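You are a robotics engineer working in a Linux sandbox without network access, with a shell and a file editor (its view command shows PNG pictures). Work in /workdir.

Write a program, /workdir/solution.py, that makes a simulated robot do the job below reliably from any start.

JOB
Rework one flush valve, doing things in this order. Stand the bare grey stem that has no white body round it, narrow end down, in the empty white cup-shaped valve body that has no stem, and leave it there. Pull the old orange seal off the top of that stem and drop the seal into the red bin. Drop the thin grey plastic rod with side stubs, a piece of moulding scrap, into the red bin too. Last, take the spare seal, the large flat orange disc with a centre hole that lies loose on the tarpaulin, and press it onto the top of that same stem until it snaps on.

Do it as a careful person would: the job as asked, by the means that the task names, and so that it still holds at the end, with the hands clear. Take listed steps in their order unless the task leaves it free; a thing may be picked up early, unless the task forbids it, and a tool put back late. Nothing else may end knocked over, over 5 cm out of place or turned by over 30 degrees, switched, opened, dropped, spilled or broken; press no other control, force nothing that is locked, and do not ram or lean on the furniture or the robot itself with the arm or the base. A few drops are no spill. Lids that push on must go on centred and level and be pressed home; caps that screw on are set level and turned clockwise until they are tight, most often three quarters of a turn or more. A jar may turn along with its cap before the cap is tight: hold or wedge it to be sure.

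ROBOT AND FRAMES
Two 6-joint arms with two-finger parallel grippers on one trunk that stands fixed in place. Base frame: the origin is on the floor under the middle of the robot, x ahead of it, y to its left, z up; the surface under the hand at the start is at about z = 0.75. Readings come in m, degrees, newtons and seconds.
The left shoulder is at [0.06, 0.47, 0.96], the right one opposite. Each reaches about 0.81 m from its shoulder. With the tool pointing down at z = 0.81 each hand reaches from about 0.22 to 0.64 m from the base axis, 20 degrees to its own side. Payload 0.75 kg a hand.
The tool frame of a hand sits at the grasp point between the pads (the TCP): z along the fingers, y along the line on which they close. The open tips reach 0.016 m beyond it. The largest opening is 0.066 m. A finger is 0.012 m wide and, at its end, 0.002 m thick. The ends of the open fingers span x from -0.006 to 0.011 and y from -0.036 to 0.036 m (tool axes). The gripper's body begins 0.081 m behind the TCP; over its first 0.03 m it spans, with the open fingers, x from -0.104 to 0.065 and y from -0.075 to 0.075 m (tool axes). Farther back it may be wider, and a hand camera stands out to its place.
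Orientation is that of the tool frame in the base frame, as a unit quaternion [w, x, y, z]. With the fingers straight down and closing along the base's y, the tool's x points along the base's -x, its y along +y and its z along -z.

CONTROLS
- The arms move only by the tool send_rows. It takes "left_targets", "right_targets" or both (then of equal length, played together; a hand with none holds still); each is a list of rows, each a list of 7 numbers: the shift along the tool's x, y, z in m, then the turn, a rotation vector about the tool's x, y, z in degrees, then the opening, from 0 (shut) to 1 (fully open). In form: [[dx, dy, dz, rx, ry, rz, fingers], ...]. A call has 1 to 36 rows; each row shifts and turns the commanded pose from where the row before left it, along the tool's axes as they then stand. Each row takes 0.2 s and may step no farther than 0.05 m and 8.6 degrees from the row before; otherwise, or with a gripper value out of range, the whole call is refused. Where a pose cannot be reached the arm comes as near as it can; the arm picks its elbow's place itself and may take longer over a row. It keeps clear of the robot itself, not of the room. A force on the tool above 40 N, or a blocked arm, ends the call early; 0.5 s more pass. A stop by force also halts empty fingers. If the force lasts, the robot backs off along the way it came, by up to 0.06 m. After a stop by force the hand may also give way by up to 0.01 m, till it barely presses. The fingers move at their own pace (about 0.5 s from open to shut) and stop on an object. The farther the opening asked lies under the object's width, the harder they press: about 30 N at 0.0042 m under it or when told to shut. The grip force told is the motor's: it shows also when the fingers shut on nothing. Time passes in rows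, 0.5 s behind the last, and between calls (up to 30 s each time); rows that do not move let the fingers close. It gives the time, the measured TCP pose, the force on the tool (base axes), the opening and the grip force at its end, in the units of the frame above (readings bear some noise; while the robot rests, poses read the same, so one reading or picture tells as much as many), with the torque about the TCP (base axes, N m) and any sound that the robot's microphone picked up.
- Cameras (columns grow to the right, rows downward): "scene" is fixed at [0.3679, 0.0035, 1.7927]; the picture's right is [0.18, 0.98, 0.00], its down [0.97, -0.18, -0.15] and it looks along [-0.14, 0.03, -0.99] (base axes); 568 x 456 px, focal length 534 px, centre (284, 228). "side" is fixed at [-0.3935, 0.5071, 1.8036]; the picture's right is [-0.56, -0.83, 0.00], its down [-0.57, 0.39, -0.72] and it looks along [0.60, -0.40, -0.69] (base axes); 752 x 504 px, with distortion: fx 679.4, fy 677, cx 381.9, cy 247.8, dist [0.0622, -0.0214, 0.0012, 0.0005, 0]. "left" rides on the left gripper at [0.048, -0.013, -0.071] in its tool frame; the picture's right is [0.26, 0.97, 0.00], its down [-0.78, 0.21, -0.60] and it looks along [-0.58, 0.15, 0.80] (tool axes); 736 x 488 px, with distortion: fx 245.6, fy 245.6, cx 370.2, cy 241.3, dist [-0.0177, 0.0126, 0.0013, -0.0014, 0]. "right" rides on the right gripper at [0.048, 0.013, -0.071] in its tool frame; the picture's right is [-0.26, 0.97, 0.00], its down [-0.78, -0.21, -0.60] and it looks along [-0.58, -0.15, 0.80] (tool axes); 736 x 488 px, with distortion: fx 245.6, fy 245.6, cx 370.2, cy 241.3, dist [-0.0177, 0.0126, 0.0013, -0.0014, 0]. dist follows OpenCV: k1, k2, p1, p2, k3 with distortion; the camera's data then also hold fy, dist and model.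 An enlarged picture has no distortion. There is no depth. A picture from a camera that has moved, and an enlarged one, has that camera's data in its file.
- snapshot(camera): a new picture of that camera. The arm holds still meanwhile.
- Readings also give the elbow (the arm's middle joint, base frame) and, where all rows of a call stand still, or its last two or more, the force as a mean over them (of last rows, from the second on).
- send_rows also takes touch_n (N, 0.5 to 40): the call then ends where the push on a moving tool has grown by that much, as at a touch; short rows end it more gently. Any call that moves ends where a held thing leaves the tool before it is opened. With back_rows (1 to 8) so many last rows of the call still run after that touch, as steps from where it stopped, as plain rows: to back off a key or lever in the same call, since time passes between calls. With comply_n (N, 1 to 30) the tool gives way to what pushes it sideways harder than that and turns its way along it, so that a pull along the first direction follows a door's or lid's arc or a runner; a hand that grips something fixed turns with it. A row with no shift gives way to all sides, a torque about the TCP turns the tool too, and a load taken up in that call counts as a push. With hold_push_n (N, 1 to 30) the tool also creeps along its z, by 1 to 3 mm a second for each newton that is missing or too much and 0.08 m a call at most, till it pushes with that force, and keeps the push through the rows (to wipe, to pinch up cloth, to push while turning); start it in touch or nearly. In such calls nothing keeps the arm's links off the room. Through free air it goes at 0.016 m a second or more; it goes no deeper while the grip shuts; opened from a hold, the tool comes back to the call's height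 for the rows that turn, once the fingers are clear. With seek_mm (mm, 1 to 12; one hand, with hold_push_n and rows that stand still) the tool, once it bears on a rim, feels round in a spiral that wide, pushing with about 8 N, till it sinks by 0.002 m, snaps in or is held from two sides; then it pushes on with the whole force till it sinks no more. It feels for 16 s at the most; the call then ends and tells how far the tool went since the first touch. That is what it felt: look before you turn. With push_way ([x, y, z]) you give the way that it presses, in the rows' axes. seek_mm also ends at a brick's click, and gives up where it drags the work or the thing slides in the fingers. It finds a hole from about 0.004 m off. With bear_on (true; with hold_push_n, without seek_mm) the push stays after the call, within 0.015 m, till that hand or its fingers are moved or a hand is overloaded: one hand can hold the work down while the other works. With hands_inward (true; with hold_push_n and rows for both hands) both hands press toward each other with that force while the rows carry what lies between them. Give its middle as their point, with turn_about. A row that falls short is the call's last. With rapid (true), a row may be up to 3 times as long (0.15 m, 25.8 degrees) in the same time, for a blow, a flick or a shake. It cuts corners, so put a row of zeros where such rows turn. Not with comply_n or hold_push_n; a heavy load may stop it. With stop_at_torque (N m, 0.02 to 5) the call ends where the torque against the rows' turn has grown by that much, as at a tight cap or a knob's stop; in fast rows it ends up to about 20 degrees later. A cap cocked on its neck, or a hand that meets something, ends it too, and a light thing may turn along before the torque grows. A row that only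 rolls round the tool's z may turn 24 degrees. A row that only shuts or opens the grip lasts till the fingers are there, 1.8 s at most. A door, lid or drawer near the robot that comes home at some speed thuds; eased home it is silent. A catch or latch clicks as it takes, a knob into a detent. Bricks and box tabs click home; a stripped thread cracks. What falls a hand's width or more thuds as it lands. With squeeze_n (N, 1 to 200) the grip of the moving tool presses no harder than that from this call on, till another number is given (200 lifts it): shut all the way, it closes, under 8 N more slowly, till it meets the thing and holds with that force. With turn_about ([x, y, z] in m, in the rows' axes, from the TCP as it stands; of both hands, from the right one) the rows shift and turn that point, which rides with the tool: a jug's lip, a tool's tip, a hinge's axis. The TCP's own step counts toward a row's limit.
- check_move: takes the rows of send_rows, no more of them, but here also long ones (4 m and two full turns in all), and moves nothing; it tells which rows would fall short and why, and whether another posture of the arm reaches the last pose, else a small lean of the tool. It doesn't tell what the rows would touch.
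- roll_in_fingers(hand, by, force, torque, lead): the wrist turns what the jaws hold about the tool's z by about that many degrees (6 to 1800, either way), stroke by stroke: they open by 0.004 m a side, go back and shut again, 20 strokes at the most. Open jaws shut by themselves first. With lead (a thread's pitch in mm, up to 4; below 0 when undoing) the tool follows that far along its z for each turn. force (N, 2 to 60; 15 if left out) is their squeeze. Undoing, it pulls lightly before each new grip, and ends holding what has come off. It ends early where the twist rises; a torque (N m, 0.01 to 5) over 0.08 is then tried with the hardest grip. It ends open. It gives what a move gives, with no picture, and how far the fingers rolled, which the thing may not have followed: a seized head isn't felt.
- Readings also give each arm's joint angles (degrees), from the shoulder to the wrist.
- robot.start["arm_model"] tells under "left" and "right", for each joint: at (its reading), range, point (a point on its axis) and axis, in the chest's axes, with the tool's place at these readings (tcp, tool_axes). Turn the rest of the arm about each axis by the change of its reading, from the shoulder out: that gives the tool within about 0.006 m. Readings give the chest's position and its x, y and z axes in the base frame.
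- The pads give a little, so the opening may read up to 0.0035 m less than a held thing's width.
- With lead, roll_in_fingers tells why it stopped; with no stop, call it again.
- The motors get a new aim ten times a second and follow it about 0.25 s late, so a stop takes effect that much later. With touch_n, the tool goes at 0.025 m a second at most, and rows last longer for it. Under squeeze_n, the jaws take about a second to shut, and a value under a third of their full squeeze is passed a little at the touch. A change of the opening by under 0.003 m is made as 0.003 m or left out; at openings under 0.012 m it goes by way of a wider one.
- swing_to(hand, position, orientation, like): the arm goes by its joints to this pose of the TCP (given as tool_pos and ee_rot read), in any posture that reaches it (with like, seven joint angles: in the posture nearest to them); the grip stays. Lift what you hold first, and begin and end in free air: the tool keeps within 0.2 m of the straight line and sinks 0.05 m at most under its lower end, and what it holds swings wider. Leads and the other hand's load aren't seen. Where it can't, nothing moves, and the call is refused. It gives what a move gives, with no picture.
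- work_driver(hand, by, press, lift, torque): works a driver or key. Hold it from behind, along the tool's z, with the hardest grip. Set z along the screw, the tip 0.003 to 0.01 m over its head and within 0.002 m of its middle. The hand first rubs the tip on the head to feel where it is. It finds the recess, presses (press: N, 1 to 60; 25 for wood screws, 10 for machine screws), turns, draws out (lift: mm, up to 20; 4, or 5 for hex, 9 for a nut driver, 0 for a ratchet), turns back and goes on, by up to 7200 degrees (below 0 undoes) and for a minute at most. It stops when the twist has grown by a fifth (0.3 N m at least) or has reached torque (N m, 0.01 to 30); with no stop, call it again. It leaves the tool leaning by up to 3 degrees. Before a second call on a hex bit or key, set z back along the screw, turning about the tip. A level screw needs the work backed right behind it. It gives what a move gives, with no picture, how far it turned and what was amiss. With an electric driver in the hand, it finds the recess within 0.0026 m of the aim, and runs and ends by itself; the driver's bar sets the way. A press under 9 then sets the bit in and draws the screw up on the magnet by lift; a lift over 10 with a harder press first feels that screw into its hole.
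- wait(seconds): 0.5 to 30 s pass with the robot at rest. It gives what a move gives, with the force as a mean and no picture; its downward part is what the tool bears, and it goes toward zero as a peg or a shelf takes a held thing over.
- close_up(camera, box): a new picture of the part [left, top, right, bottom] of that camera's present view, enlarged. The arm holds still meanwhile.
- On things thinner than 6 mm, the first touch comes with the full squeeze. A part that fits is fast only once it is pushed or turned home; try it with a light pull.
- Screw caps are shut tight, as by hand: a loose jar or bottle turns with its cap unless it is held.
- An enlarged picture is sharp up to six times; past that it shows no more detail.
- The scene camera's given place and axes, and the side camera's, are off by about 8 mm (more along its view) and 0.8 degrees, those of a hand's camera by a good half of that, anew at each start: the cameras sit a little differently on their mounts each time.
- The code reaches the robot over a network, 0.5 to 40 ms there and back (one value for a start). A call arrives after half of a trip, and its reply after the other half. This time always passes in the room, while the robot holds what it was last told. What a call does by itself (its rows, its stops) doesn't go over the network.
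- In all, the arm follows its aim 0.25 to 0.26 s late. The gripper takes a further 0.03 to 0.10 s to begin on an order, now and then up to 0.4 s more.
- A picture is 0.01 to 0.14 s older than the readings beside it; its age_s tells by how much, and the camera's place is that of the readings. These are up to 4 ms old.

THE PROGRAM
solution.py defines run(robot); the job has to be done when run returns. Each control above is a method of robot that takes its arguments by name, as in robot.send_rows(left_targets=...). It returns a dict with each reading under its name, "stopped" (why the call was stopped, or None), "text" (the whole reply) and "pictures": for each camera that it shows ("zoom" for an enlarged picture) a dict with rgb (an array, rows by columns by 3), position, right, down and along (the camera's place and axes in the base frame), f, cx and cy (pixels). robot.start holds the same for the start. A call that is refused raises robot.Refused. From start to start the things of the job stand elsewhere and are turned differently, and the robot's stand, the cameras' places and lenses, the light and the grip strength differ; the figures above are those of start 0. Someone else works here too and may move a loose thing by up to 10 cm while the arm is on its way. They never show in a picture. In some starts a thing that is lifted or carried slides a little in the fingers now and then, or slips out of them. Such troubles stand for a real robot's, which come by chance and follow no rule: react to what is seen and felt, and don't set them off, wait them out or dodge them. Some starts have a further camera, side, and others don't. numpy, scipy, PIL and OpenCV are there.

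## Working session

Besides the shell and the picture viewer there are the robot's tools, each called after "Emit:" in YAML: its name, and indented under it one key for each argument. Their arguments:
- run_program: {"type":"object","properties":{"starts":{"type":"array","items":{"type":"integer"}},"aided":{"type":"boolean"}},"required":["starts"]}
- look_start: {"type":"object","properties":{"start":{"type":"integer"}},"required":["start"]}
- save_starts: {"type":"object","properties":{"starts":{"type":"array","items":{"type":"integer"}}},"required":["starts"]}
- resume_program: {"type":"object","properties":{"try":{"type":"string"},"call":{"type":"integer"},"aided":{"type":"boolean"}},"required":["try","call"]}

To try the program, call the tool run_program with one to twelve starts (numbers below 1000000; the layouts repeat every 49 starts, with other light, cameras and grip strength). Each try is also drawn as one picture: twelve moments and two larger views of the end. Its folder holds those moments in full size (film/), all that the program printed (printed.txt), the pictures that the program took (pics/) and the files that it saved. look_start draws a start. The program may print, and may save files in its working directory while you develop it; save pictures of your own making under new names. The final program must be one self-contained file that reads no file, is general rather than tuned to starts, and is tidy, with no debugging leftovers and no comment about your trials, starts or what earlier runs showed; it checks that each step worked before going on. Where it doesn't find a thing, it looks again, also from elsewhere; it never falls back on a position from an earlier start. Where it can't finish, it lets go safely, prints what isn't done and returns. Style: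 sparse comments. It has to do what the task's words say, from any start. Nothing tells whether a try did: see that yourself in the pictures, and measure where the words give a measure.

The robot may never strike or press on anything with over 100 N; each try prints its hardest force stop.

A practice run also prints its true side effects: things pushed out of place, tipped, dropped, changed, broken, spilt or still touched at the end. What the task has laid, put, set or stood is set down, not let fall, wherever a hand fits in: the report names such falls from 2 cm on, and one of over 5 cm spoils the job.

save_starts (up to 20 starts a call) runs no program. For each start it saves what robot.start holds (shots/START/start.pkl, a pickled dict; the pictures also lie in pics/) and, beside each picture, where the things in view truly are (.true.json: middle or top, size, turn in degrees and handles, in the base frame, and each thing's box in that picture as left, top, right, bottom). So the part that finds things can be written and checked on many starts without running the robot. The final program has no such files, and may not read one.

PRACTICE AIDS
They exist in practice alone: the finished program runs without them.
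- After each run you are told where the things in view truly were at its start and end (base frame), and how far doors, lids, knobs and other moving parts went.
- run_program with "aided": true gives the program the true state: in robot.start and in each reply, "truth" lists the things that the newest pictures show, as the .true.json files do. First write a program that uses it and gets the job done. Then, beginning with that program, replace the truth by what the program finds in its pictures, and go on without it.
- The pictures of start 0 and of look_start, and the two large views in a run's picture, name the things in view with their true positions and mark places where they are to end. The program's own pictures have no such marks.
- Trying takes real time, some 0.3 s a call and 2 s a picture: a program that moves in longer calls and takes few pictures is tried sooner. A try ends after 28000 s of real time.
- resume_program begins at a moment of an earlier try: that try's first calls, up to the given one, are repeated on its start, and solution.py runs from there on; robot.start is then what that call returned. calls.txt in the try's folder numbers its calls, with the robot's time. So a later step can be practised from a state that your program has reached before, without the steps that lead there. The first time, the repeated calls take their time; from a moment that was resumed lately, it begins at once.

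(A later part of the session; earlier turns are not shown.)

```bash
cd /workdir && wc -l src/*.py && cat mk.sh && cat src/a_head.py && cat src/c_hand.py
```

```text
   75 src/a_head.py
  365 src/b_vision.py
  253 src/c_hand.py
  150 src/d_plan.py
  709 src/e_job.py
  113 src/z_debug.py
 1665 total
#!/bin/bash
# ./mk.sh [final|truth|trace] [extra.py]
cd /workdir
cat src/[a-y]_*.py > solution.py
if [ "$1" != final ]; then
  [ "$1" = truth ] && echo "DEBUG_TRUTH = True" >> solution.py || echo "DEBUG_TRUTH = False" >> solution.py
  [ -n "$2" ] && cat $2 >> solution.py
  cat src/z_debug.py >> solution.py
fi
python3 -m py_compile solution.py
"""Rework one flush valve: stem into its body, old seal and sprue into the bin, spare seal on."""
from collections import Counter, namedtuple
from itertools import product
from types import SimpleNamespace

import cv2
import numpy as np
from scipy.ndimage import map_coordinates
from scipy.optimize import least_squares
from scipy.spatial import cKDTree
from scipy.spatial.transform import Rotation

UP = np.array([0, 0, 1.0])
FLAT = np.array([1, 1, 0.0])
TABLE = 0.75
BENCH = ((0.16, -0.42), (0.76, 0.50))
WIDE_BENCH = ((0.16, -0.42), (0.80, 0.80))

# Round parts: outline as (radius, height) about a centre, that centre's height, and colour.
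Round = namedtuple("Round", "outline height paint")
DISC = ((0.0283, 0.00175), (0.029, 0.0009), (0.029, -0.0009), (0.0283, -0.00175))
SEAL = Round(DISC, 0.235, "orange")
SEAL_FROM_BELOW = Round(DISC, 0.235, "red")
SPARE = Round(DISC, 0.002, "orange")
FLANGE = Round(((0.029, 0), (0.0295, -0.001), (0.0295, -0.003)), 0.212, "pale")
CUP = Round(((0.0385, 0), (0.039, -0.001), (0.039, -0.012), (0.0328, -0.013), (0.0328, -0.105),
             (0.025, -0.118)), 0.118, "pale")
SEAL_RADIUS, SEAL_THICKNESS = 0.029, 0.0035
PEG_RADIUS, COLLAR_RADIUS = 0.006, 0.0095
SPRUE_LENGTH, SPRUE_RADIUS = 0.099, 0.003
BIN_SIZE = np.array([0.20, 0.26, 0.125])


class Trouble(Exception):
    """A step did not go as it should."""


def need(found, trouble):
    if not found:
        raise Trouble(trouble)
    return found


def first(things):
    return next(iter(things), None)


def norm(v):
    return float(np.linalg.norm(v))


def unit(v):
    return np.asarray(v, float) / np.linalg.norm(v)


def turn(rotvec):
    return Rotation.from_rotvec(rotvec).as_matrix()


def rotvec(matrix):
    return Rotation.from_matrix(matrix).as_rotvec()


def bearing(angle):
    return np.array([np.cos(angle), np.sin(angle), 0])


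def tilt_to(axis):
    side = np.cross(UP, axis)
    return turn(side / max(norm(side), 1e-12) * np.arctan2(norm(side), axis[2]))


def degrees_between(a, b):
    return np.degrees(np.arccos(np.clip(unit(a) @ unit(b), -1, 1)))


# ---------------------------------------------------------------- moving

UPPER_ARM, FOREARM, WRIST, CRANK = 0.3058, 0.30, 0.20, 11.23
STRETCH = 0.57
PAD = np.array([0.003, 0, 0])
TIP, FULL_GAP = 0.016, 0.066


def tool(heading, pitch):
    """Tool axes that lean from straight down toward a heading (radians) by pitch (degrees)."""
    return turn(heading * UP) @ turn([0, -np.radians(pitch), 0]) @ np.diag([-1.0, 1, -1])


def posture(shoulder, place, axes):
    """Where elbow and wrist lie for a tool pose, and how far the arm is stretched and bent."""
    wrist = place - WRIST * axes[:, 2]
    span = wrist - shoulder
    out, stretch = unit(span * FLAT), norm(span)
    cosine = (stretch ** 2 + UPPER_ARM ** 2 - FOREARM ** 2) / (2 * stretch * UPPER_ARM)
    upper = np.arctan2(span @ out, span[2]) - np.arccos(min(cosine, 1))
    elbow = shoulder + UPPER_ARM * (np.sin(upper) * out + np.cos(upper) * UP)
    hinge = np.cross(wrist - elbow, axes[:, 2])
    return SimpleNamespace(
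        wrist=wrist, elbow=elbow, stretch=stretch, heading=np.arctan2(out[1], out[0]),
        upper=np.degrees(upper), lower=degrees_between(wrist - elbow, UP),
        bend=degrees_between(wrist - elbow, axes[:, 2]),
        twist=degrees_between(hinge, np.cross(UP, out)), roll=degrees_between(hinge, axes[:, 1]))


class Link:
    """Calls the robot, and keeps its newest readings and the sounds that it has heard."""

    def __init__(self, robot):
        self.robot, self.readings, self.heard = robot, robot.start, ""

    def call(self, control, **arguments):
        try:
            reply = getattr(self.robot, control)(**arguments)
        except self.robot.Refused as refusal:
            raise Trouble(f"{control} was refused: {refusal}") from None
        if "left_tool_pos" in reply:
            self.readings = reply
        self.heard += "".join(line for line in reply["text"].splitlines() if line.startswith("heard"))
        return reply

    def snapshot(self, camera):
        return self.call("snapshot", camera=camera)["pictures"][camera]

    def close_up(self, camera, box):
        return self.call("close_up", camera=camera, box=[int(edge) for edge in box])["pictures"]["zoom"]


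class Hand:
    """One arm. Its joints stick and sag, so exact moves go in short steps against the readings."""

    def __init__(self, link, side):
        self.link, self.side = link, side
        start = link.robot.start
        self.shoulder = np.add(start["chest position"], start["arm_model"][side]["point"][1])
        self.picture = start["pictures"][side]
        self.aim, self.aim_axes = self.place, self.read_axes
        self.opening = min(1.0, self.gap / FULL_GAP)
        self.lean = np.eye(3)
        camera = View(self.picture)
        self.mount = SimpleNamespace(axes=self.axes.T @ camera.axes, fit=0,
                                     place=self.axes.T @ (camera.place - self.place))

    @property
    def place(self):
        return np.array(self.link.readings[self.side + "_tool_pos"])

    @property
    def force(self):
        return np.array(self.link.readings[self.side + "_contact_force"])

    @property
    def gap(self):
        return self.link.readings[self.side + "_finger_gap"]

    @property
    def read_axes(self):
        w, x, y, z = self.link.readings[self.side + "_ee_rot"]
        return Rotation.from_quat([x, y, z, w]).as_matrix()

    @property
    def axes(self):
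        """The true tool axes: the read ones, put right by what the camera saw of level things."""
        return self.lean @ self.read_axes

    @property
    def holding(self):
        return self.opening == 0 and self.gap > 0.001

    @property
    def past_straight(self):
        return self.link.readings[self.side + "_joint angles"][5] < 5

    def heading(self, point):
        return np.arctan2(point[1] - self.shoulder[1], point[0] - self.shoulder[0])

    def stretch(self, place, axes):
        return posture(self.shoulder, place, axes).stretch

    def reaches(self, place, axes):
        arm = posture(self.shoulder, place, axes)
        return arm.stretch < STRETCH and arm.bend < 116

    def start_afresh(self, trouble=None):
        """After a stop, or a pose out of reach, the robot's rows go on from where the arm has got to."""
        self.aim, self.aim_axes = self.place, self.read_axes
        need(not trouble, f"the {self.side} arm {trouble}")

    def check(self, reply):
        if reply["stopped"]:
            self.start_afresh("was stopped: " + reply["stopped"])

    def send(self, rows):
        for k in range(0, len(rows), 36):
            self.check(self.link.call("send_rows", **{self.side + "_targets": rows[k:k + 36]}))

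    def command(self, aim, aim_axes, step=0.03):
        """Go straight to an aim. The tool turns the short way as seen from the arm, which swings round too."""
        shift, sweep = aim - self.aim, (self.heading(aim) - self.heading(self.aim)) * UP
        start, spin = self.aim_axes, rotvec(self.aim_axes.T @ turn(-sweep) @ aim_axes)
        count = int(max(norm(shift) / step, np.degrees(norm(start.T @ sweep + spin)) / 6,
                        np.degrees(norm(sweep) + norm(spin)) / 8)) + 1
        rows = []
        for share in np.arange(1, count + 1) / count:
            before, self.aim_axes = self.aim_axes, turn(share * sweep) @ start @ turn(share * spin)
            rows.append([*map(float, before.T @ shift / count),
                         *map(float, np.degrees(rotvec(before.T @ self.aim_axes))), float(self.opening)])
        self.aim = np.array(aim, float)
        self.send(rows)

    def move(self, place, axes=None, step=0.03):
        step = min(step, 0.015) if self.holding else step
        self.command(place, self.aim_axes if axes is None else self.lean.T @ axes, step)
        short = max(norm(self.aim - self.place), 0.25 * norm(rotvec(self.aim_axes.T @ self.read_axes)))
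        if short > 0.022:
            self.start_afresh(short > 0.04 and "falls short")

    def nudge(self, shift, axes=None):
        spin = np.zeros(3) if axes is None else rotvec(axes @ self.axes.T)
        self.command(self.aim + shift, turn(0.6 * spin) @ self.aim_axes, 0.012)
        if norm(self.aim - self.place) > 0.075:
            self.start_afresh("does not follow")

    def track(self, place, axes, step=0.008, slack=0.0012):
        """Follow a straight line in steps and come to rest within slack of its end."""
        start = self.place
        count = int(norm(place - start) / step) + 1
        for i in range(1, count + 16):
            error = start + (place - start) * min(1, i / count) - self.place
            if i > count:
                near = abs(error) < slack
                if near.all() and norm(rotvec(axes @ self.axes.T)) < 0.012:
                    return
                error = error * np.where(near, 0.4, 1)
            self.nudge(error, axes)

    def bear_down(self, contact, axes, force, until=None):
        """Sink onto what lies at the contact point and push; returns the unloaded force reading."""
        free = self.force[2]
        for _ in range(60):
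            height = self.place[2] - contact[2]
            if height > 0.006:
                free = max(free, self.force[2]) if self.force[2] < 16 else free
            free = max(free, 4)
            if self.force[2] > free + force or norm(self.force) > 37 or (until and until in self.link.heard):
                return free
            if height < -0.025:
                break
            steer = 0.7 if self.force[2] < free + 3 else 0
            self.nudge(steer * (contact - self.place) * FLAT - np.clip(height / 3, 0.002, 0.008) * UP,
                       axes if steer else None)
        raise Trouble("nothing was felt under the hand")

    def push(self, force, until):
        """Press straight down till a sound is heard or the force reads this much."""
        for _ in range(30):
            if until in self.link.heard or self.force[2] > force or norm(self.force) > 37:
                return
            self.nudge(-0.002 * UP)

    def ease(self, rest=6):
        """Take a downward push off without lifting."""
        for _ in range(20):
            if self.force[2] < rest:
                return
            self.nudge(np.clip(0.0004 * self.force[2], 0.002, 0.008) * UP)

    def touch_down(self, contact, axes):
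        self.bear_down(contact, axes, 5)
        self.ease(0)

    def swing(self, place, axes):
        """Go by the joints, which may carry the wrist through its straight position."""
        arm = posture(self.shoulder, place, axes)
        like = [np.degrees(arm.heading) * (-1 if self.side == "left" else 1), arm.upper - CRANK, 0,
                arm.lower - arm.upper + CRANK, 0, degrees_between(axes[:, 2], UP) - arm.lower, 0]
        x, y, z, w = map(float, Rotation.from_matrix(axes).as_quat())
        reply = self.link.call("swing_to", hand=self.side, position=[*map(float, place)],
                               orientation=[w, x, y, z], like=[*map(float, like)])
        self.aim, self.aim_axes = np.array(place), axes
        self.check(reply)

    def fingers(self, opening):
        self.opening = opening
        self.send([[0, 0, 0, 0, 0, 0, float(opening)]] * 4)

    def view(self, picture, place=None, axes=None):
        place, axes = (self.place, self.axes) if place is None else (place, axes)
        return View(picture, axes @ self.mount.axes, place + axes @ self.mount.place)

    def look(self):
        return self.view(self.link.snapshot(self.side))

    def zoom(self, point, radius):
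        whole = self.view(self.picture)
        ray = unit(point - whole.place)
        across = unit(np.cross(ray, whole.axes[:, 1]))
        a = np.linspace(0, 2 * np.pi, 13)[:, None]
        uv = whole.project(point + radius * (np.cos(a) * across + np.sin(a) * np.cross(ray, across)))
        low = np.clip(uv.min(0), 0, whole.size - 40)
        high = np.clip(uv.max(0), low + 40, whole.size)
        return self.view(self.link.close_up(self.side, (*low, *high)))

    def locate(self, part, guess, span, least=0.6, axis=UP, tilt="level"):
        """A round part near the guess. Its tilt is "known", "free", or "level" and so shows the hand's lean."""
        depth = part.outline[-1][1]
        view = self.zoom(guess + 0.35 * depth * UP, span + part.outline[1][0] - 0.2 * depth + 0.003)
        found = locate_round(view, part, guess, span, axis, {"known": 5, "level": 3, "free": 0}[tilt])
        if found is None or found.fit < least or degrees_between(found.axis, axis) > (30 if tilt == "free" else 9):
            return None
        found.view = view
        if tilt == "level":
            correction = tilt_to(found.axis).T
            self.lean = correction @ self.lean
            found.centre = self.place + correction @ (found.centre - self.place)
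        return found

    def calibrate(self):
        left, top = self.picture["cx"] - (140 if self.side == "left" else 160), self.picture["cy"] - 141
        views, gaps = [], []
        for opening in (0.3, 1):
            self.fingers(opening)
            view = View(self.link.close_up(self.side, (left, top, left + 300, top + 200)))
            view.axes, view.place = self.read_axes.T @ view.axes, self.read_axes.T @ (view.place - self.place)
            views.append(view)
            gaps.append(self.gap)
        self.mount = max(self.mount, fit_mount(views, gaps), key=lambda mount: mount.fit)
```

```bash
cd /workdir && cat src/e_job.py
```

```text
# ---------------------------------------------------------------- the job

CARRY_HEIGHT = TABLE + 0.385
SEAL_OVER_RIM = SEAL.height - CUP.height
FLOAT_UNDER_SEAL = 0.056
PEG_OVER_FLANGE = SEAL.height - FLANGE.height + SEAL_THICKNESS / 2
RESTING_OVER_PEG = 0.0015 + SEAL_THICKNESS / 2
SHALLOW = 0.008
LOOKOUTS = ((0.36, 0.22), (0.28, 0.1), (0.46, 0.36), (0.22, 0.36), (0.3, 0.55))
TRIES = 8


class Job:
    """The steps. Each can be begun again from wherever a trouble has left things."""

    def __init__(self, robot):
        self.link = Link(robot)
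        self.left, self.right = Hand(self.link, "left"), Hand(self.link, "right")
        self.cameras = [name for name in ("scene", "side") if name in robot.start["pictures"]]
        self.seen, self.taken, self.troubles = {}, Counter(), 0
        self.valve = self.home = None
        self.load = self.held = self.grasp = None
        self.snapped = False

    # -- getting about

    def rise(self, hand, height=CLEAR_HEIGHT):
        """Go up to a clear height, drawing the arm in where it is too stretched for that."""
        if hand.place[2] < height - 0.02:
            place = hand.place * FLAT + height * UP
            while hand.stretch(place, hand.axes) > STRETCH:
                place = place - 0.01 * bearing(hand.heading(place))
            hand.move(place + 0.01 * UP)

    def point_down(self, hand):
        """Bring a wrist that is bent past straight back to its usual posture."""
        if hand.past_straight:
            heading = hand.heading(hand.place)
            hand.move(hand.aim + max(0, 1.0 - hand.place[2]) * UP)
            hand.swing(hand.shoulder * FLAT + 0.42 * bearing(heading) + 1.1 * UP, tool(heading, 30))

    def park(self, hand):
        heading = -0.15 * np.sign(hand.shoulder[1])
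        place = hand.shoulder * FLAT + 0.25 * bearing(heading) + (CARRY_HEIGHT + 0.01) * UP
        if norm(hand.aim - place) > 0.001:
            self.rise(hand)
            axes = self.carrying_axes(heading) if hand is self.left and self.load == "stem" else tool(heading, 5)
            hand.move(place, axes, step=0.04)

    def pitch_for(self, point, least=10, axis=UP):
        hand = self.left
        for pitch in range(least, 55, 5):
            axes = tilt_to(axis) @ tool(hand.heading(point), pitch)
            if max(hand.stretch(point + 0.02 * UP - back * axes[:, 2], axes) for back in (0, 0.07)) < STRETCH:
                break
        return pitch

    def enter(self, height):
        hand, grasp = self.left, self.grasp
        self.rise(hand)
        hand.move(grasp.entry + 0.01 * UP, grasp.axes)
        low = grasp.place + 0.03 * UP
        share = np.clip((height - 0.03) / (grasp.entry[2] - low[2]), 0, 1)
        hand.track(low + share * (grasp.entry - low), grasp.axes, np.clip(1.5 * grasp.clearance, 0.02, 0.04), 0.005)

    def leave(self):
        hand, grasp = self.left, self.grasp
        hand.ease()
        hand.track(hand.place + 0.03 * UP, grasp.axes, 0.008, 0.01)
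        hand.track(grasp.entry, grasp.axes, np.clip(1.5 * grasp.clearance, 0.02, 0.04), 0.015)

    # -- finding things

    def find(self, name, view):
        if name == "bin":
            return find_bin(view)
        if name in ("stem", "bare stem", "cup"):
            area = BENCH if self.valve is None else around(self.valve, 0.17)
            return first(find_round(view, {"stem": SEAL, "bare stem": FLANGE, "cup": CUP}[name], area))
        fallen = name in self.taken
        area = WIDE_BENCH if fallen else BENCH
        if name == "sprue":
            things, radius = [rod for rod in find_rods(view, area) if rod.rank > 0.4], 0.012
        else:
            things, radius = find_round(view, SPARE, area), 0.035
            if fallen and painted_share(view, "orange", self.valve + SEAL_OVER_RIM * UP, 0.012) > 0.4:
                return SimpleNamespace(centre=self.valve + SEAL_OVER_RIM * UP, binned=False, clutter=())
        for thing in things:
            thing.red = painted_share(view, "red", thing.centre, radius)
            thing.binned = thing.red > 0.7
            thing.clutter = clutter_round(view, thing.centre) if fallen else ()
        binned = [thing for thing in things if thing.binned and fallen and name != "spare"]
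        loose = [thing for thing in things if thing.red < (0.25 if name == "sprue" else 0.7)]
        if name != "sprue" and "spare" in self.seen:
            loose.sort(key=lambda disc: norm(disc.centre - self.seen["spare"].centre))
        return first(binned + (loose[1:] if name == "old seal" else loose))

    def views(self, roam):
        """Views of the bench; after repeated troubles the later viewpoints come first."""
        hand, points = self.left, list(self.cameras)
        if roam and not self.load:
            points += [np.array([x, y, 1.17]) for x, y in LOOKOUTS]
        skip = max(0, self.troubles - 1) % len(points) if roam else 0
        for point in points[skip:] + points[:skip]:
            if isinstance(point, str):
                self.park(hand)
                yield View(self.link.snapshot(point))
            else:
                self.rise(hand)
                hand.move(point, tool(hand.heading(point), 12), step=0.04)
                yield hand.look()

    def glance(self, *names, roam=False):
        """The named things as the fixed cameras show them (None if not); roaming adds the hand's."""
        things = dict.fromkeys(names)
        for view in self.views(roam):
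            for name in names:
                things[name] = things[name] or self.find(name, view)
                if things[name]:
                    self.seen[name] = things[name]
            if all(things.values()):
                break
        return list(things.values())

    def survey(self, *names):
        return [need(thing, f"the {name} can't be found")
                for name, thing in zip(names, self.glance(*names, roam=True))]

    def follow_valve(self):
        stem, = self.glance("bare stem")
        if stem and norm((stem.centre - self.valve) * FLAT) > 0.035:
            self.valve = stem.centre - (FLANGE.height - CUP.height) * UP

    def hover(self, part, guess, axes=None, **how):
        """Look for the stem's top from just above it."""
        hand = self.left
        axes = tool(hand.heading(guess), self.pitch_for(guess, 5)) if axes is None else axes
        self.rise(hand)
        hand.move(guess - 0.07 * axes[:, 2] + (0.02 + SEAL.height - part.height) * UP, axes)
        return hand.locate(part, guess, 0.045, **how)

    def seated(self, part):
        """The stem's top, if the stem is seen to stand at full depth in the cup."""
        rise = (part.height - CUP.height) * UP
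        top = self.hover(part, self.valve + rise)
        if not top:
            top = self.hover(part, self.survey("stem" if part is SEAL else "bare stem")[0].centre)
        rim = top and self.left.locate(CUP, top.centre - rise, 0.012, 0.3, tilt="known")
        if rim and norm(top.centre - rise - rim.centre) < 0.02:
            self.valve = top.centre - rise
            return top
        return None

    def valve_top(self, part):
        return need(self.seated(part), "the stem does not stand in the cup").centre

    # -- holding by a rim

    def note_held(self, centre, axis=UP):
        hand = self.left
        self.held = SimpleNamespace(offset=hand.axes.T @ (centre - hand.place), axis=hand.axes.T @ axis)

    def look_at_held(self, span=0.012):
        """Look at the seal in the left hand and note how it lies in the fingers."""
        hand, held = self.left, self.held
        found = hand.locate(SEAL, hand.place + hand.axes @ held.offset, span, 0.5, hand.axes @ held.axis, "free")
        if found:
            self.note_held(found.centre, found.axis)
        return found

    def held_seal(self, span=0.012):
        need(self.left.holding and self.left.gap > 0.045, "the seal has left the fingers")
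        return need(self.look_at_held(span), "the seal does not lie right in the fingers")

    def level_pose(self, centre, axes):
        """The tool pose, nearest to these axes, that holds the seal level at this centre."""
        axes = tilt_to(axes @ self.held.axis).T @ axes
        return centre - axes @ self.held.offset, axes

    def carrying_axes(self, heading):
        return self.level_pose(UP, tool(heading, degrees_between(self.held.axis, -UP)))[1]

    def grip_top(self, part, guess, axes, shallow=0.0, **how):
        """Take the standing stem by the rim of its seal or flange, that much nearer to the fingertips."""
        hand = self.left
        hand.opening = 1
        found = need(self.hover(part, guess, axes, **how), "the stem is not where it was")
        for back, slack in ((0.05, 0.002), (0.027, 0.0012)):
            hand.track(found.centre - axes @ (PAD + [0, 0, back]), axes, 0.015, slack)
            found = need(hand.locate(part, found.centre, 0.012, **how), "the stem has moved")
        hand.track(found.centre - axes @ (PAD + [0, 0, shallow]), axes, 0.006, 0.001 + 0.001 * UP)
        hand.fingers(0)
        self.note_held(found.centre, how.get("axis", UP))
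        self.grasp = SimpleNamespace(place=hand.place, axes=axes, entry=hand.place + 0.05 * UP, clearance=0)
        need(0.05 < hand.gap < 0.061, "the stem is not in the fingers")
        return found.centre

    def let_go_top(self):
        """Open and draw back. A rim that lies deep is kept midway, as the back of a pad could lift it."""
        hand = self.left
        hand.ease()
        self.load = None
        hand.fingers(1)
        axes, floor = hand.axes, np.inf
        rim = hand.place + axes @ self.held.offset
        for _ in range(12 * (self.held.offset[2] < SHALLOW / 2)):
            found = hand.locate(SEAL, rim, 0.012, 0.35, tilt="known")
            if not found:
                break
            rim, floor = found.centre, min(floor, found.centre[2])
            _, aside, depth = axes.T @ (rim - hand.place)
            lifted = rim[2] - floor
            if depth > 0.012 and lifted < 0.002:
                break
            advance = lifted + 0.002 if lifted > 0.002 else -0.008 * (abs(aside) < 0.0012)
            hand.track(hand.place + axes @ [0, aside, advance], axes, 0.005, 0.0008 + 0.001 * UP)
        hand.track(hand.place - 0.025 * axes[:, 2] + 0.01 * UP, axes, 0.008, 0.006)

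    # -- the stem

    def stand_stem(self):
        if self.load:
            cup, = self.survey("cup")
            rim = self.look_at_cup(cup.centre)
        elif self.valve is not None and self.seated(SEAL):
            return
        else:
            rim = self.lift_stem()
        self.insert(rim)
        self.valve = rim
        self.let_go_top()
        self.valve_top(SEAL)

    def lift_stem(self):
        """Lift the stem clear of everything; returns the cup's rim."""
        hand = self.left
        stem, cup = (thing.centre for thing in self.survey("stem", "cup"))
        heading = hand.heading(stem)
        for pitch in range(self.pitch_for(stem + 0.015 * bearing(heading)), 60, 5):
            lifted = stem * FLAT + CARRY_HEIGHT * UP
            while hand.stretch(lifted, tool(heading, pitch)) > STRETCH:
                lifted = lifted - 0.01 * bearing(heading)
            passes = off_segment(cup, stem, lifted) > min(0.085, norm((cup - stem) * FLAT) - 0.005)
            if passes and hand.stretch(cup * FLAT + CARRY_HEIGHT * UP, tool(hand.heading(cup), pitch)) < STRETCH:
                break
        rim, lean = self.look_at_cup(cup, pitch), hand.lean
        self.grip_top(SEAL, stem, tool(heading, pitch))
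        self.load = "stem"
        self.grasp.entry = lifted
        hand.move(hand.place + 0.035 * UP, step=0.01)
        hand.move(lifted)
        again = self.look_at_cup(rim)
        if norm(again - rim) > 0.02:
            return again
        hand.lean = lean
        return rim

    def look_at_cup(self, guess, pitch=None):
        """The cup's rim, seen from above it or, with the stem in the hand, from beside it."""
        hand = self.left
        heading = hand.heading(guess)
        if self.load:
            axes = self.carrying_axes(heading)
            above = guess * FLAT + CARRY_HEIGHT * UP + 0.09 * bearing(heading + np.pi / 2)
        else:
            axes, above = tool(heading, pitch), guess * FLAT + CLEAR_HEIGHT * UP
        corners = guess + box_points((-0.045, 0.045), (-0.045, 0.045), (-0.11, 0))
        for back in np.arange(0, 0.25, 0.02):
            place = above - back * bearing(heading)
            view = hand.view(hand.picture, place, axes)
            if view.inside(view.project(corners)).all():
                break
        hand.move(place, axes)
        rim = need(hand.locate(CUP, guess, 0.04, 0.5), "the cup is not where it was").centre
        if not self.load:
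            hand.track(place + (rim - guess) * FLAT, axes, 0.03, 0.006)
            rim = need(hand.locate(CUP, rim, 0.012, 0.5), "the cup has moved").centre
        return rim

    def insert(self, rim):
        hand = self.left
        axes, seat = self.carrying_axes(hand.heading(rim)), rim + SEAL_OVER_RIM * UP
        hand.move(seat * FLAT + CARRY_HEIGHT * UP, axes)
        gripped = self.held.axis
        self.held_seal()
        if degrees_between(gripped, self.held.axis) < 3:
            self.held.axis = gripped
        place, axes = self.level_pose(seat, axes)
        hand.track(place + 0.14 * UP, axes, 0.015, 0.0015 + 0.005 * UP)
        hand.track(place + 0.04 * UP, axes, 0.015, 0.0015 + 0.005 * UP)
        free = hand.bear_down(place, axes, 6)
        for k in range(24):
            if hand.place[2] < place[2] + 0.005:
                break
            wobble = (0.002 + 0.0004 * k) * bearing(k * np.pi / 3)
            hand.nudge((place + wobble - hand.place) * FLAT - 0.002 * UP * (hand.force[2] < free + 10))
        need(hand.place[2] < place[2] + 0.005, "the stem does not go home in the cup")

    # -- the old seal

    def slide_valve(self, part, top, spot):
        """Lead the cup along the table by its stem, gripped along the way so that it can't swing."""
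        hand, way = self.left, unit((spot - top) * FLAT)

        def awkwardness(swivel, pitch):
            axes = tool(hand.heading((top + spot) / 2) + np.radians(swivel), pitch)
            stretch = max(hand.stretch(end + 0.02 * UP - back * axes[:, 2], axes)
                          for end, back in ((top, 0.07), (top, 0), (spot, 0.03), (spot, 0)))
            across = norm(np.cross(axes[:, 1], way))
            return 50 * max(0, stretch - STRETCH) + across ** 2 + abs(pitch - 10) / 100 + abs(swivel) / 500, axes

        axes = min((awkwardness(*pose) for pose in product(range(-90, 91, 10), range(0, 50, 5))),
                   key=lambda option: option[0])[1]
        shift = (spot - self.grip_top(part, top, axes, SHALLOW)) * FLAT
        hand.track(hand.place + 0.003 * UP, axes, slack=0.002 - 0.001 * UP)
        hand.track(hand.place + shift, axes, 0.005, 0.002)
        held = hand.locate(part, hand.place + hand.axes @ self.held.offset, 0.006, 0.5, tilt="free")
< truncated lines 320-381 >
...udge(-0.03 * UP)
            for _ in range(40):
                if "pop" in self.link.heard or left.place[2] - seal_start > 0.008:
                    break
                left.nudge(0.003 * UP)
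                if right.place[2] > float_start + 0.001 and norm(right.force) < 34:
                    right.nudge(-0.006 * UP)
        finally:
            if "pop" in self.link.heard:
                self.load = "old seal"
                self.taken[self.load] += 1
        need(self.load, "the old seal does not come off")
        left.track(left.place + 0.03 * UP, left.axes, 0.01, 0.01)
        self.rise(left, CLEAR_HEIGHT + 0.03)
        self.withdraw_right()

    def slide_home(self):
        top = self.valve_top(FLANGE)
        if self.home is not None and norm((top - self.home) * FLAT) > 0.018:
            top = self.slide_valve(FLANGE, top, self.home * FLAT + top[2] * UP)
            need(norm((top - self.home) * FLAT) < 0.03, "the valve is not back in its place")

    # -- the bin

    def drop_in_bin(self):
        hand, reject_bin = self.left, self.seen["bin"]
        towards = unit((hand.shoulder - reject_bin.centre) * FLAT)
        target = reject_bin.centre + 0.035 * towards + (BIN_SIZE[2] + 0.055) * UP
        for pitch in range(25, 60, 5):
            axes = tool(hand.heading(target), pitch)
            place = target - axes @ self.held.offset * FLAT
            if hand.stretch(place, axes) < STRETCH:
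                break
        entry = place * FLAT + (CLEAR_HEIGHT + 0.02) * UP
        while hand.stretch(entry, axes) > STRETCH:
            entry = entry + 0.01 * towards
        self.rise(hand, CLEAR_HEIGHT + 0.02)
        hand.move(entry, axes)
        hand.move(place + 0.008 * UP)
        need(not bin_has_moved(View(self.link.snapshot("scene")), reject_bin), "the bin has moved")
        need(hand.holding, "the fingers are empty")
        self.load = None
        hand.fingers(1)
        hand.move(entry + 0.02 * UP)

    def scrap(self, name, take):
        if self.troubles or not self.load:
            self.survey("bin")
        if not self.load:
            piece, = self.survey(name)
            if piece.binned:
                return
            take(name, piece)
        self.drop_in_bin()
        piece = self.find(name, first(self.views(roam=False)))
        need(not piece or piece.binned, f"the {name} has missed the bin")

    def bin_seal(self):
        self.scrap("old seal", self.take_seal)

    def bin_sprue(self):
        self.scrap("sprue", self.take_sprue)

    # -- flat things

    def pinch(self, name, centre):
        """Shut the fingers on the thing between them and lift it out."""
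        hand = self.left
        hand.fingers(0)
        self.grasp.place = hand.place
        self.note_held(centre)
        if hand.holding:
            self.load = name
            self.taken[name] += 1
        self.leave()
        need(hand.holding, f"the {name} is not in the fingers")

    def let_go_flat(self):
        self.left.ease(0)
        self.load = None
        self.left.fingers(self.grasp.gap / FULL_GAP)
        self.leave()

    def locate_sprue(self, rod, span):
        for found in find_rods(self.left.zoom(rod.centre, 0.06 + span), around(rod.centre, 0.06 + span), 0.04):
            found.axis = found.axis * np.sign(found.axis @ rod.axis)
            unseen = max(0, SPRUE_LENGTH - found.length) / 2
            found.centre += found.axis * np.clip((rod.centre - found.centre) @ found.axis, -unseen, unseen)
            if norm(found.centre - rod.centre) < span and degrees_between(found.axis, rod.axis) < 10:
                return found
        raise Trouble("the sprue is not where it was")

    def take_sprue(self, name, guess):
        hand = self.left
        stem, = self.glance("bare stem")
        place = guess.centre * FLAT + CLEAR_HEIGHT * UP
        while hand.stretch(place, tool(hand.heading(place), 0)) > STRETCH:
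            place = place - 0.01 * bearing(hand.heading(place))
        hand.move(place, tool(hand.heading(place), 0))
        rod = self.locate_sprue(guess, 0.045)
        shift = rod.centre - guess.centre
        room = Room(self.seen["bin"], stem.centre if stem else self.valve - shift, guess.clutter, shift)
        self.grasp = grasp = room.choose(hand, rod_grasps(hand, rod, room))
        need(grasp.clearance > 0, "there is no room to take the sprue")
        hand.opening = grasp.gap / FULL_GAP
        self.enter(0.08)
        for height, span in ((0.035, 0.025), (0.018, 0.012)):
            rod = self.locate_sprue(rod, span)
            place = rod.centre + grasp.from_rod
            hand.track(place + height * UP, grasp.axes, 0.012, 0.0015 + 0.003 * UP)
        hand.touch_down(place, grasp.axes)
        if grasp.rake is not None:
            hand.track(hand.place + grasp.rake, grasp.axes, 0.005, 0.005)
            self.leave()
            raise Trouble("the sprue had to be raked into the open first")
        self.pinch(name, rod.centre)

    def take_seal(self, name, disc):
        """Take a loose seal from the table, or from the stem's top if it has fallen there."""
        hand, centre = self.left, disc.centre
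        if centre[2] > TABLE + CUP.height:
            disc = need(self.hover(SEAL, centre, tilt="free"), f"the {name} is not where it was")
            axes = tilt_to(disc.axis) @ tool(hand.heading(centre), self.pitch_for(centre, axis=disc.axis))
            self.grip_top(SEAL, disc.centre, axes, SHALLOW, axis=disc.axis, tilt="free")
            self.load = name
            self.taken[name] += 1
            self.leave()
            return
        self.follow_valve()
        above = self.valve + (SEAL_OVER_RIM + 0.06) * UP
        pitches = [pitch for pitch in range(-10, 36, 5)
                   if pitch > 20 or hand.stretch(above, tool(hand.heading(above), pitch)) < STRETCH]
        room = Room(self.seen["bin"], self.valve, disc.clutter)
        self.grasp = grasp = room.choose(hand, disc_grasps(hand, centre, pitches))
        need(grasp.clearance > 0, f"there is no room to take the {name}")
        hand.opening = 1
        self.enter(0.12)
        for height, span, slack in ((0.06, 0.045, 0.003), (0.03, 0.015, 0.002), (0.016, 0.01, 0.001)):
            centre = need(hand.locate(SPARE, centre, span), f"the {name} is not where it was").centre
            place = centre - SPARE.height * UP + grasp.offset
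            hand.track(place + height * UP, grasp.axes, 0.012, slack + 0.003 * UP)
        hand.touch_down(place, grasp.axes)
        self.pinch(name, centre)

    # -- the spare seal

    def vantage(self, flange, height, share):
        """The nearest pose at this height from which that share of the flange shows past seal and fingers."""
        hand = self.left
        place, axes = self.level_pose(flange + height * UP, tool(hand.heading(flange), 0))
        view, fingers = hand.view(hand.picture, place, axes), finger_points(hand.gap)
        clear = np.pad(np.ones(view.size[::-1] - 12, "f4"), 6)
        shapes = [fingers[side * fingers[:, 1] > 0] @ axes.T + place for side in (-1, 1)]
        for shape in (*shapes, flange + height * UP + circle(0.03, 24)):
            cv2.fillConvexPoly(clear, cv2.convexHull(view.project(shape).astype("i4")), 0)

        def cost(shift):
            shown = sample(clear, view.project(flange - shift + circle(0.026 + height / 10, 48))).mean()
            return norm(shift) + max(0, share - shown) + 5 * max(0, hand.stretch(place + shift, axes) - STRETCH)

        shifts = [far * bearing(k * np.pi / 18) for far in np.arange(0.02, 0.15, 0.005) for k in range(36)]
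        return place + min(shifts, key=cost), axes

    def approach_peg(self):
        """Look at the bare stem past the held seal, from nearer each time."""
        hand, flange = self.left, self.valve + (FLANGE.height - CUP.height) * UP
        self.rise(hand, CLEAR_HEIGHT + 0.02)
        self.held_seal()
        hand.move(*self.vantage(flange, 0.095, 0.9))
        flange = need(hand.locate(FLANGE, flange, 0.04, 0.5), "the stem is not where it was").centre
        self.held_seal()
        for height, share in ((0.05, 0.85), (0.042, 0.62)):
            hand.track(*self.vantage(flange, height, share), 0.02, 0.003)
            found = share > 0.8 and hand.locate(FLANGE, flange, 0.012, 0.65)
            found = found or hand.locate(FLANGE, flange, 0.012, 0.55 * share, tilt="known")
            flange = need(found, "the stem has moved").centre
        self.valve = flange - (FLANGE.height - CUP.height) * UP
        return flange + PEG_OVER_FLANGE * UP

    def off_peg(self, peg):
        """With the seal borne down: the peg at the height felt, and how far the seal lies off its middle."""
        seal = self.held_seal(0.003)
        if has_sunk(seal):
            return peg, np.zeros(3)
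        peg = peg * FLAT + (seal.centre[2] - RESTING_OVER_PEG) * UP
        under = find_peg(seal, peg[2]) or seal
        return peg, (seal.centre - under.centre) * FLAT

    def press_on(self, peg):
        """Land the seal's hole on the peg and press once it is centred; False if it is upside down."""
        hand = self.left
        axes, drift, refusals = tool(hand.heading(peg), 0), np.zeros(3), 0
        for landing in range(15):
            for gap in (0.006, 0.003)[landing > 0:]:
                above = peg - drift + (RESTING_OVER_PEG + gap) * UP
                hand.track(*self.level_pose(above, axes), 0.012, 0.0006 + 0.0006 * UP)
                peg = need(find_peg(self.held_seal(0.003), peg[2]), "the peg is not seen under the seal").centre
            place, axes = self.level_pose(peg - drift + RESTING_OVER_PEG * UP, axes)
            free = hand.bear_down(place, axes, 6, until="snap")
            peg, miss = self.off_peg(peg)
            if 0.0008 < norm(miss) < 0.0025:
                hand.push(free + 14, "snap")
                miss = self.off_peg(peg)[1]
            drift = np.clip(drift + 0.4 * miss, -0.001, 0.001)
            if norm(miss) < 0.0008:
                hand.push(free + 27 + 3 * refusals, "snap")
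            hand.ease()
            if "snap" in self.link.heard:
                return True
            refusals += norm(miss) < 0.0008 and has_sunk(self.held_seal(0.003))
            if refusals and self.taken["spare"] > 1:
                return False
        raise Trouble("the spare seal does not snap on")

    def turn_over(self):
        """Take the seal off the peg with the hand leaning back, stand it on edge and lay it over."""
        hand, top = self.left, self.valve + SEAL_OVER_RIM * UP
        self.let_go_top()
        for swivel in np.radians(range(0, 121, 15)):
            axes = tool(hand.heading(top) + swivel, -35)
            if hand.reaches(top + 0.025 * UP - 0.07 * axes[:, 2], axes):
                break
        self.grip_top(SEAL, top, axes, SHALLOW)
        self.load = "spare"
        self.leave()
        room = Room(self.seen["bin"], top, self.seen["spare"].clutter)
        self.grasp = grasp = room.choose(hand, disc_grasps(hand, top + 0.15 * bearing(0.5), [48]))
        need(grasp.clearance > 0, "there is no room to turn the spare seal over")
        self.enter(0.06)
        hand.bear_down(grasp.place + 0.02 * UP, grasp.axes, 5)
        arc = [SEAL_RADIUS * (np.cos(a) * bearing(grasp.heading) + np.sin(a) * UP)
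               for a in np.radians(np.minimum(range(83, 171, 5), 155))]
        self.load, edge = None, hand.place - arc[0] - 0.001 * UP
        for centre in arc:
            hand.nudge((edge + centre - hand.place) * (FLAT if hand.force[2] > 18 else 1), grasp.axes)
        self.let_go_flat()

    def fit_spare(self):
        if not self.snapped:
            if self.load and not self.look_at_held():
                self.put_back()
            if self.load:
                self.follow_valve()
            else:
                self.take_seal("spare", *self.survey("spare"))
            peg = self.approach_peg()
            self.link.heard = ""
            try:
                if not self.press_on(peg):
                    self.turn_over()
                    raise Trouble("the spare seal was upside down")
            finally:
                if "snap" in self.link.heard:
                    self.snapped, self.load = True, None
            self.let_go_top()
        self.valve_top(SEAL)

    # -- beginning, troubles and the end

    def prepare(self):
        for hand in (self.right, self.left):
            hand.calibrate()
            self.park(hand)
            if hand.mount.fit < 0.8:
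                hand.calibrate()

    def recover(self):
        """Get both hands clear; what the left one carries stays in it."""
        hand = self.left
        if not hand.holding or (self.load != "sprue" and hand.gap < 0.045):
            self.load = None
        hand.ease()
        self.point_down(hand)
        if hand.holding and not self.load and hand.place[2] > TABLE + CUP.height:
            self.let_go_top()
        if self.load == "stem":
            hand.track(hand.place * FLAT + CARRY_HEIGHT * UP, hand.axes, 0.015, 0.02)
        elif hand.place[2] < TABLE + SEAL.height:
            if not self.load and hand.holding:
                hand.fingers(1)
            if hand.place[2] < TABLE + FLANGE.height - 0.02 and norm((hand.place - self.grasp.place) * FLAT) < 0.17:
                self.leave()
            else:
                hand.track(hand.place + 0.05 * UP, hand.axes, 0.01, 0.01)
        self.rise(hand)
        if not self.load:
            hand.fingers(1)
        self.withdraw_right()

    def put_back(self):
        self.enter(0.03)
        self.left.bear_down(self.grasp.place, self.grasp.axes, 4)
        if self.grasp.place[2] > TABLE + CUP.height:
            self.let_go_top()
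        else:
            self.let_go_flat()

    def finish(self):
        if self.load:
            self.put_back()
        self.park(self.left)

    def attempt(self, step, troubled=False):
        for self.troubles in range(TRIES):
            try:
                if troubled or self.troubles:
                    self.recover()
                step()
                return True
            except Trouble as trouble:
                print(f"Trouble: {trouble}.")
        return False


def run(robot):
    job = Job(robot)
    steps = [("getting ready", job.prepare),
             ("standing the stem in its body", job.stand_stem),
             ("pulling the old seal off", job.pull_seal),
             ("dropping the old seal into the bin", job.bin_seal),
             ("sliding the valve back to its place", job.slide_home),
             ("dropping the sprue into the bin", job.bin_sprue),
             ("pressing the spare seal on", job.fit_spare)]
    while steps and job.attempt(steps[0][1]):
        steps.pop(0)
    left_over = [name for name, _ in steps]
    if not job.attempt(job.finish, troubled=bool(steps)):
        left_over.append("taking the hands away")
    print("Not done: " + "; ".join(left_over) + "." if left_over else "Done.")
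```

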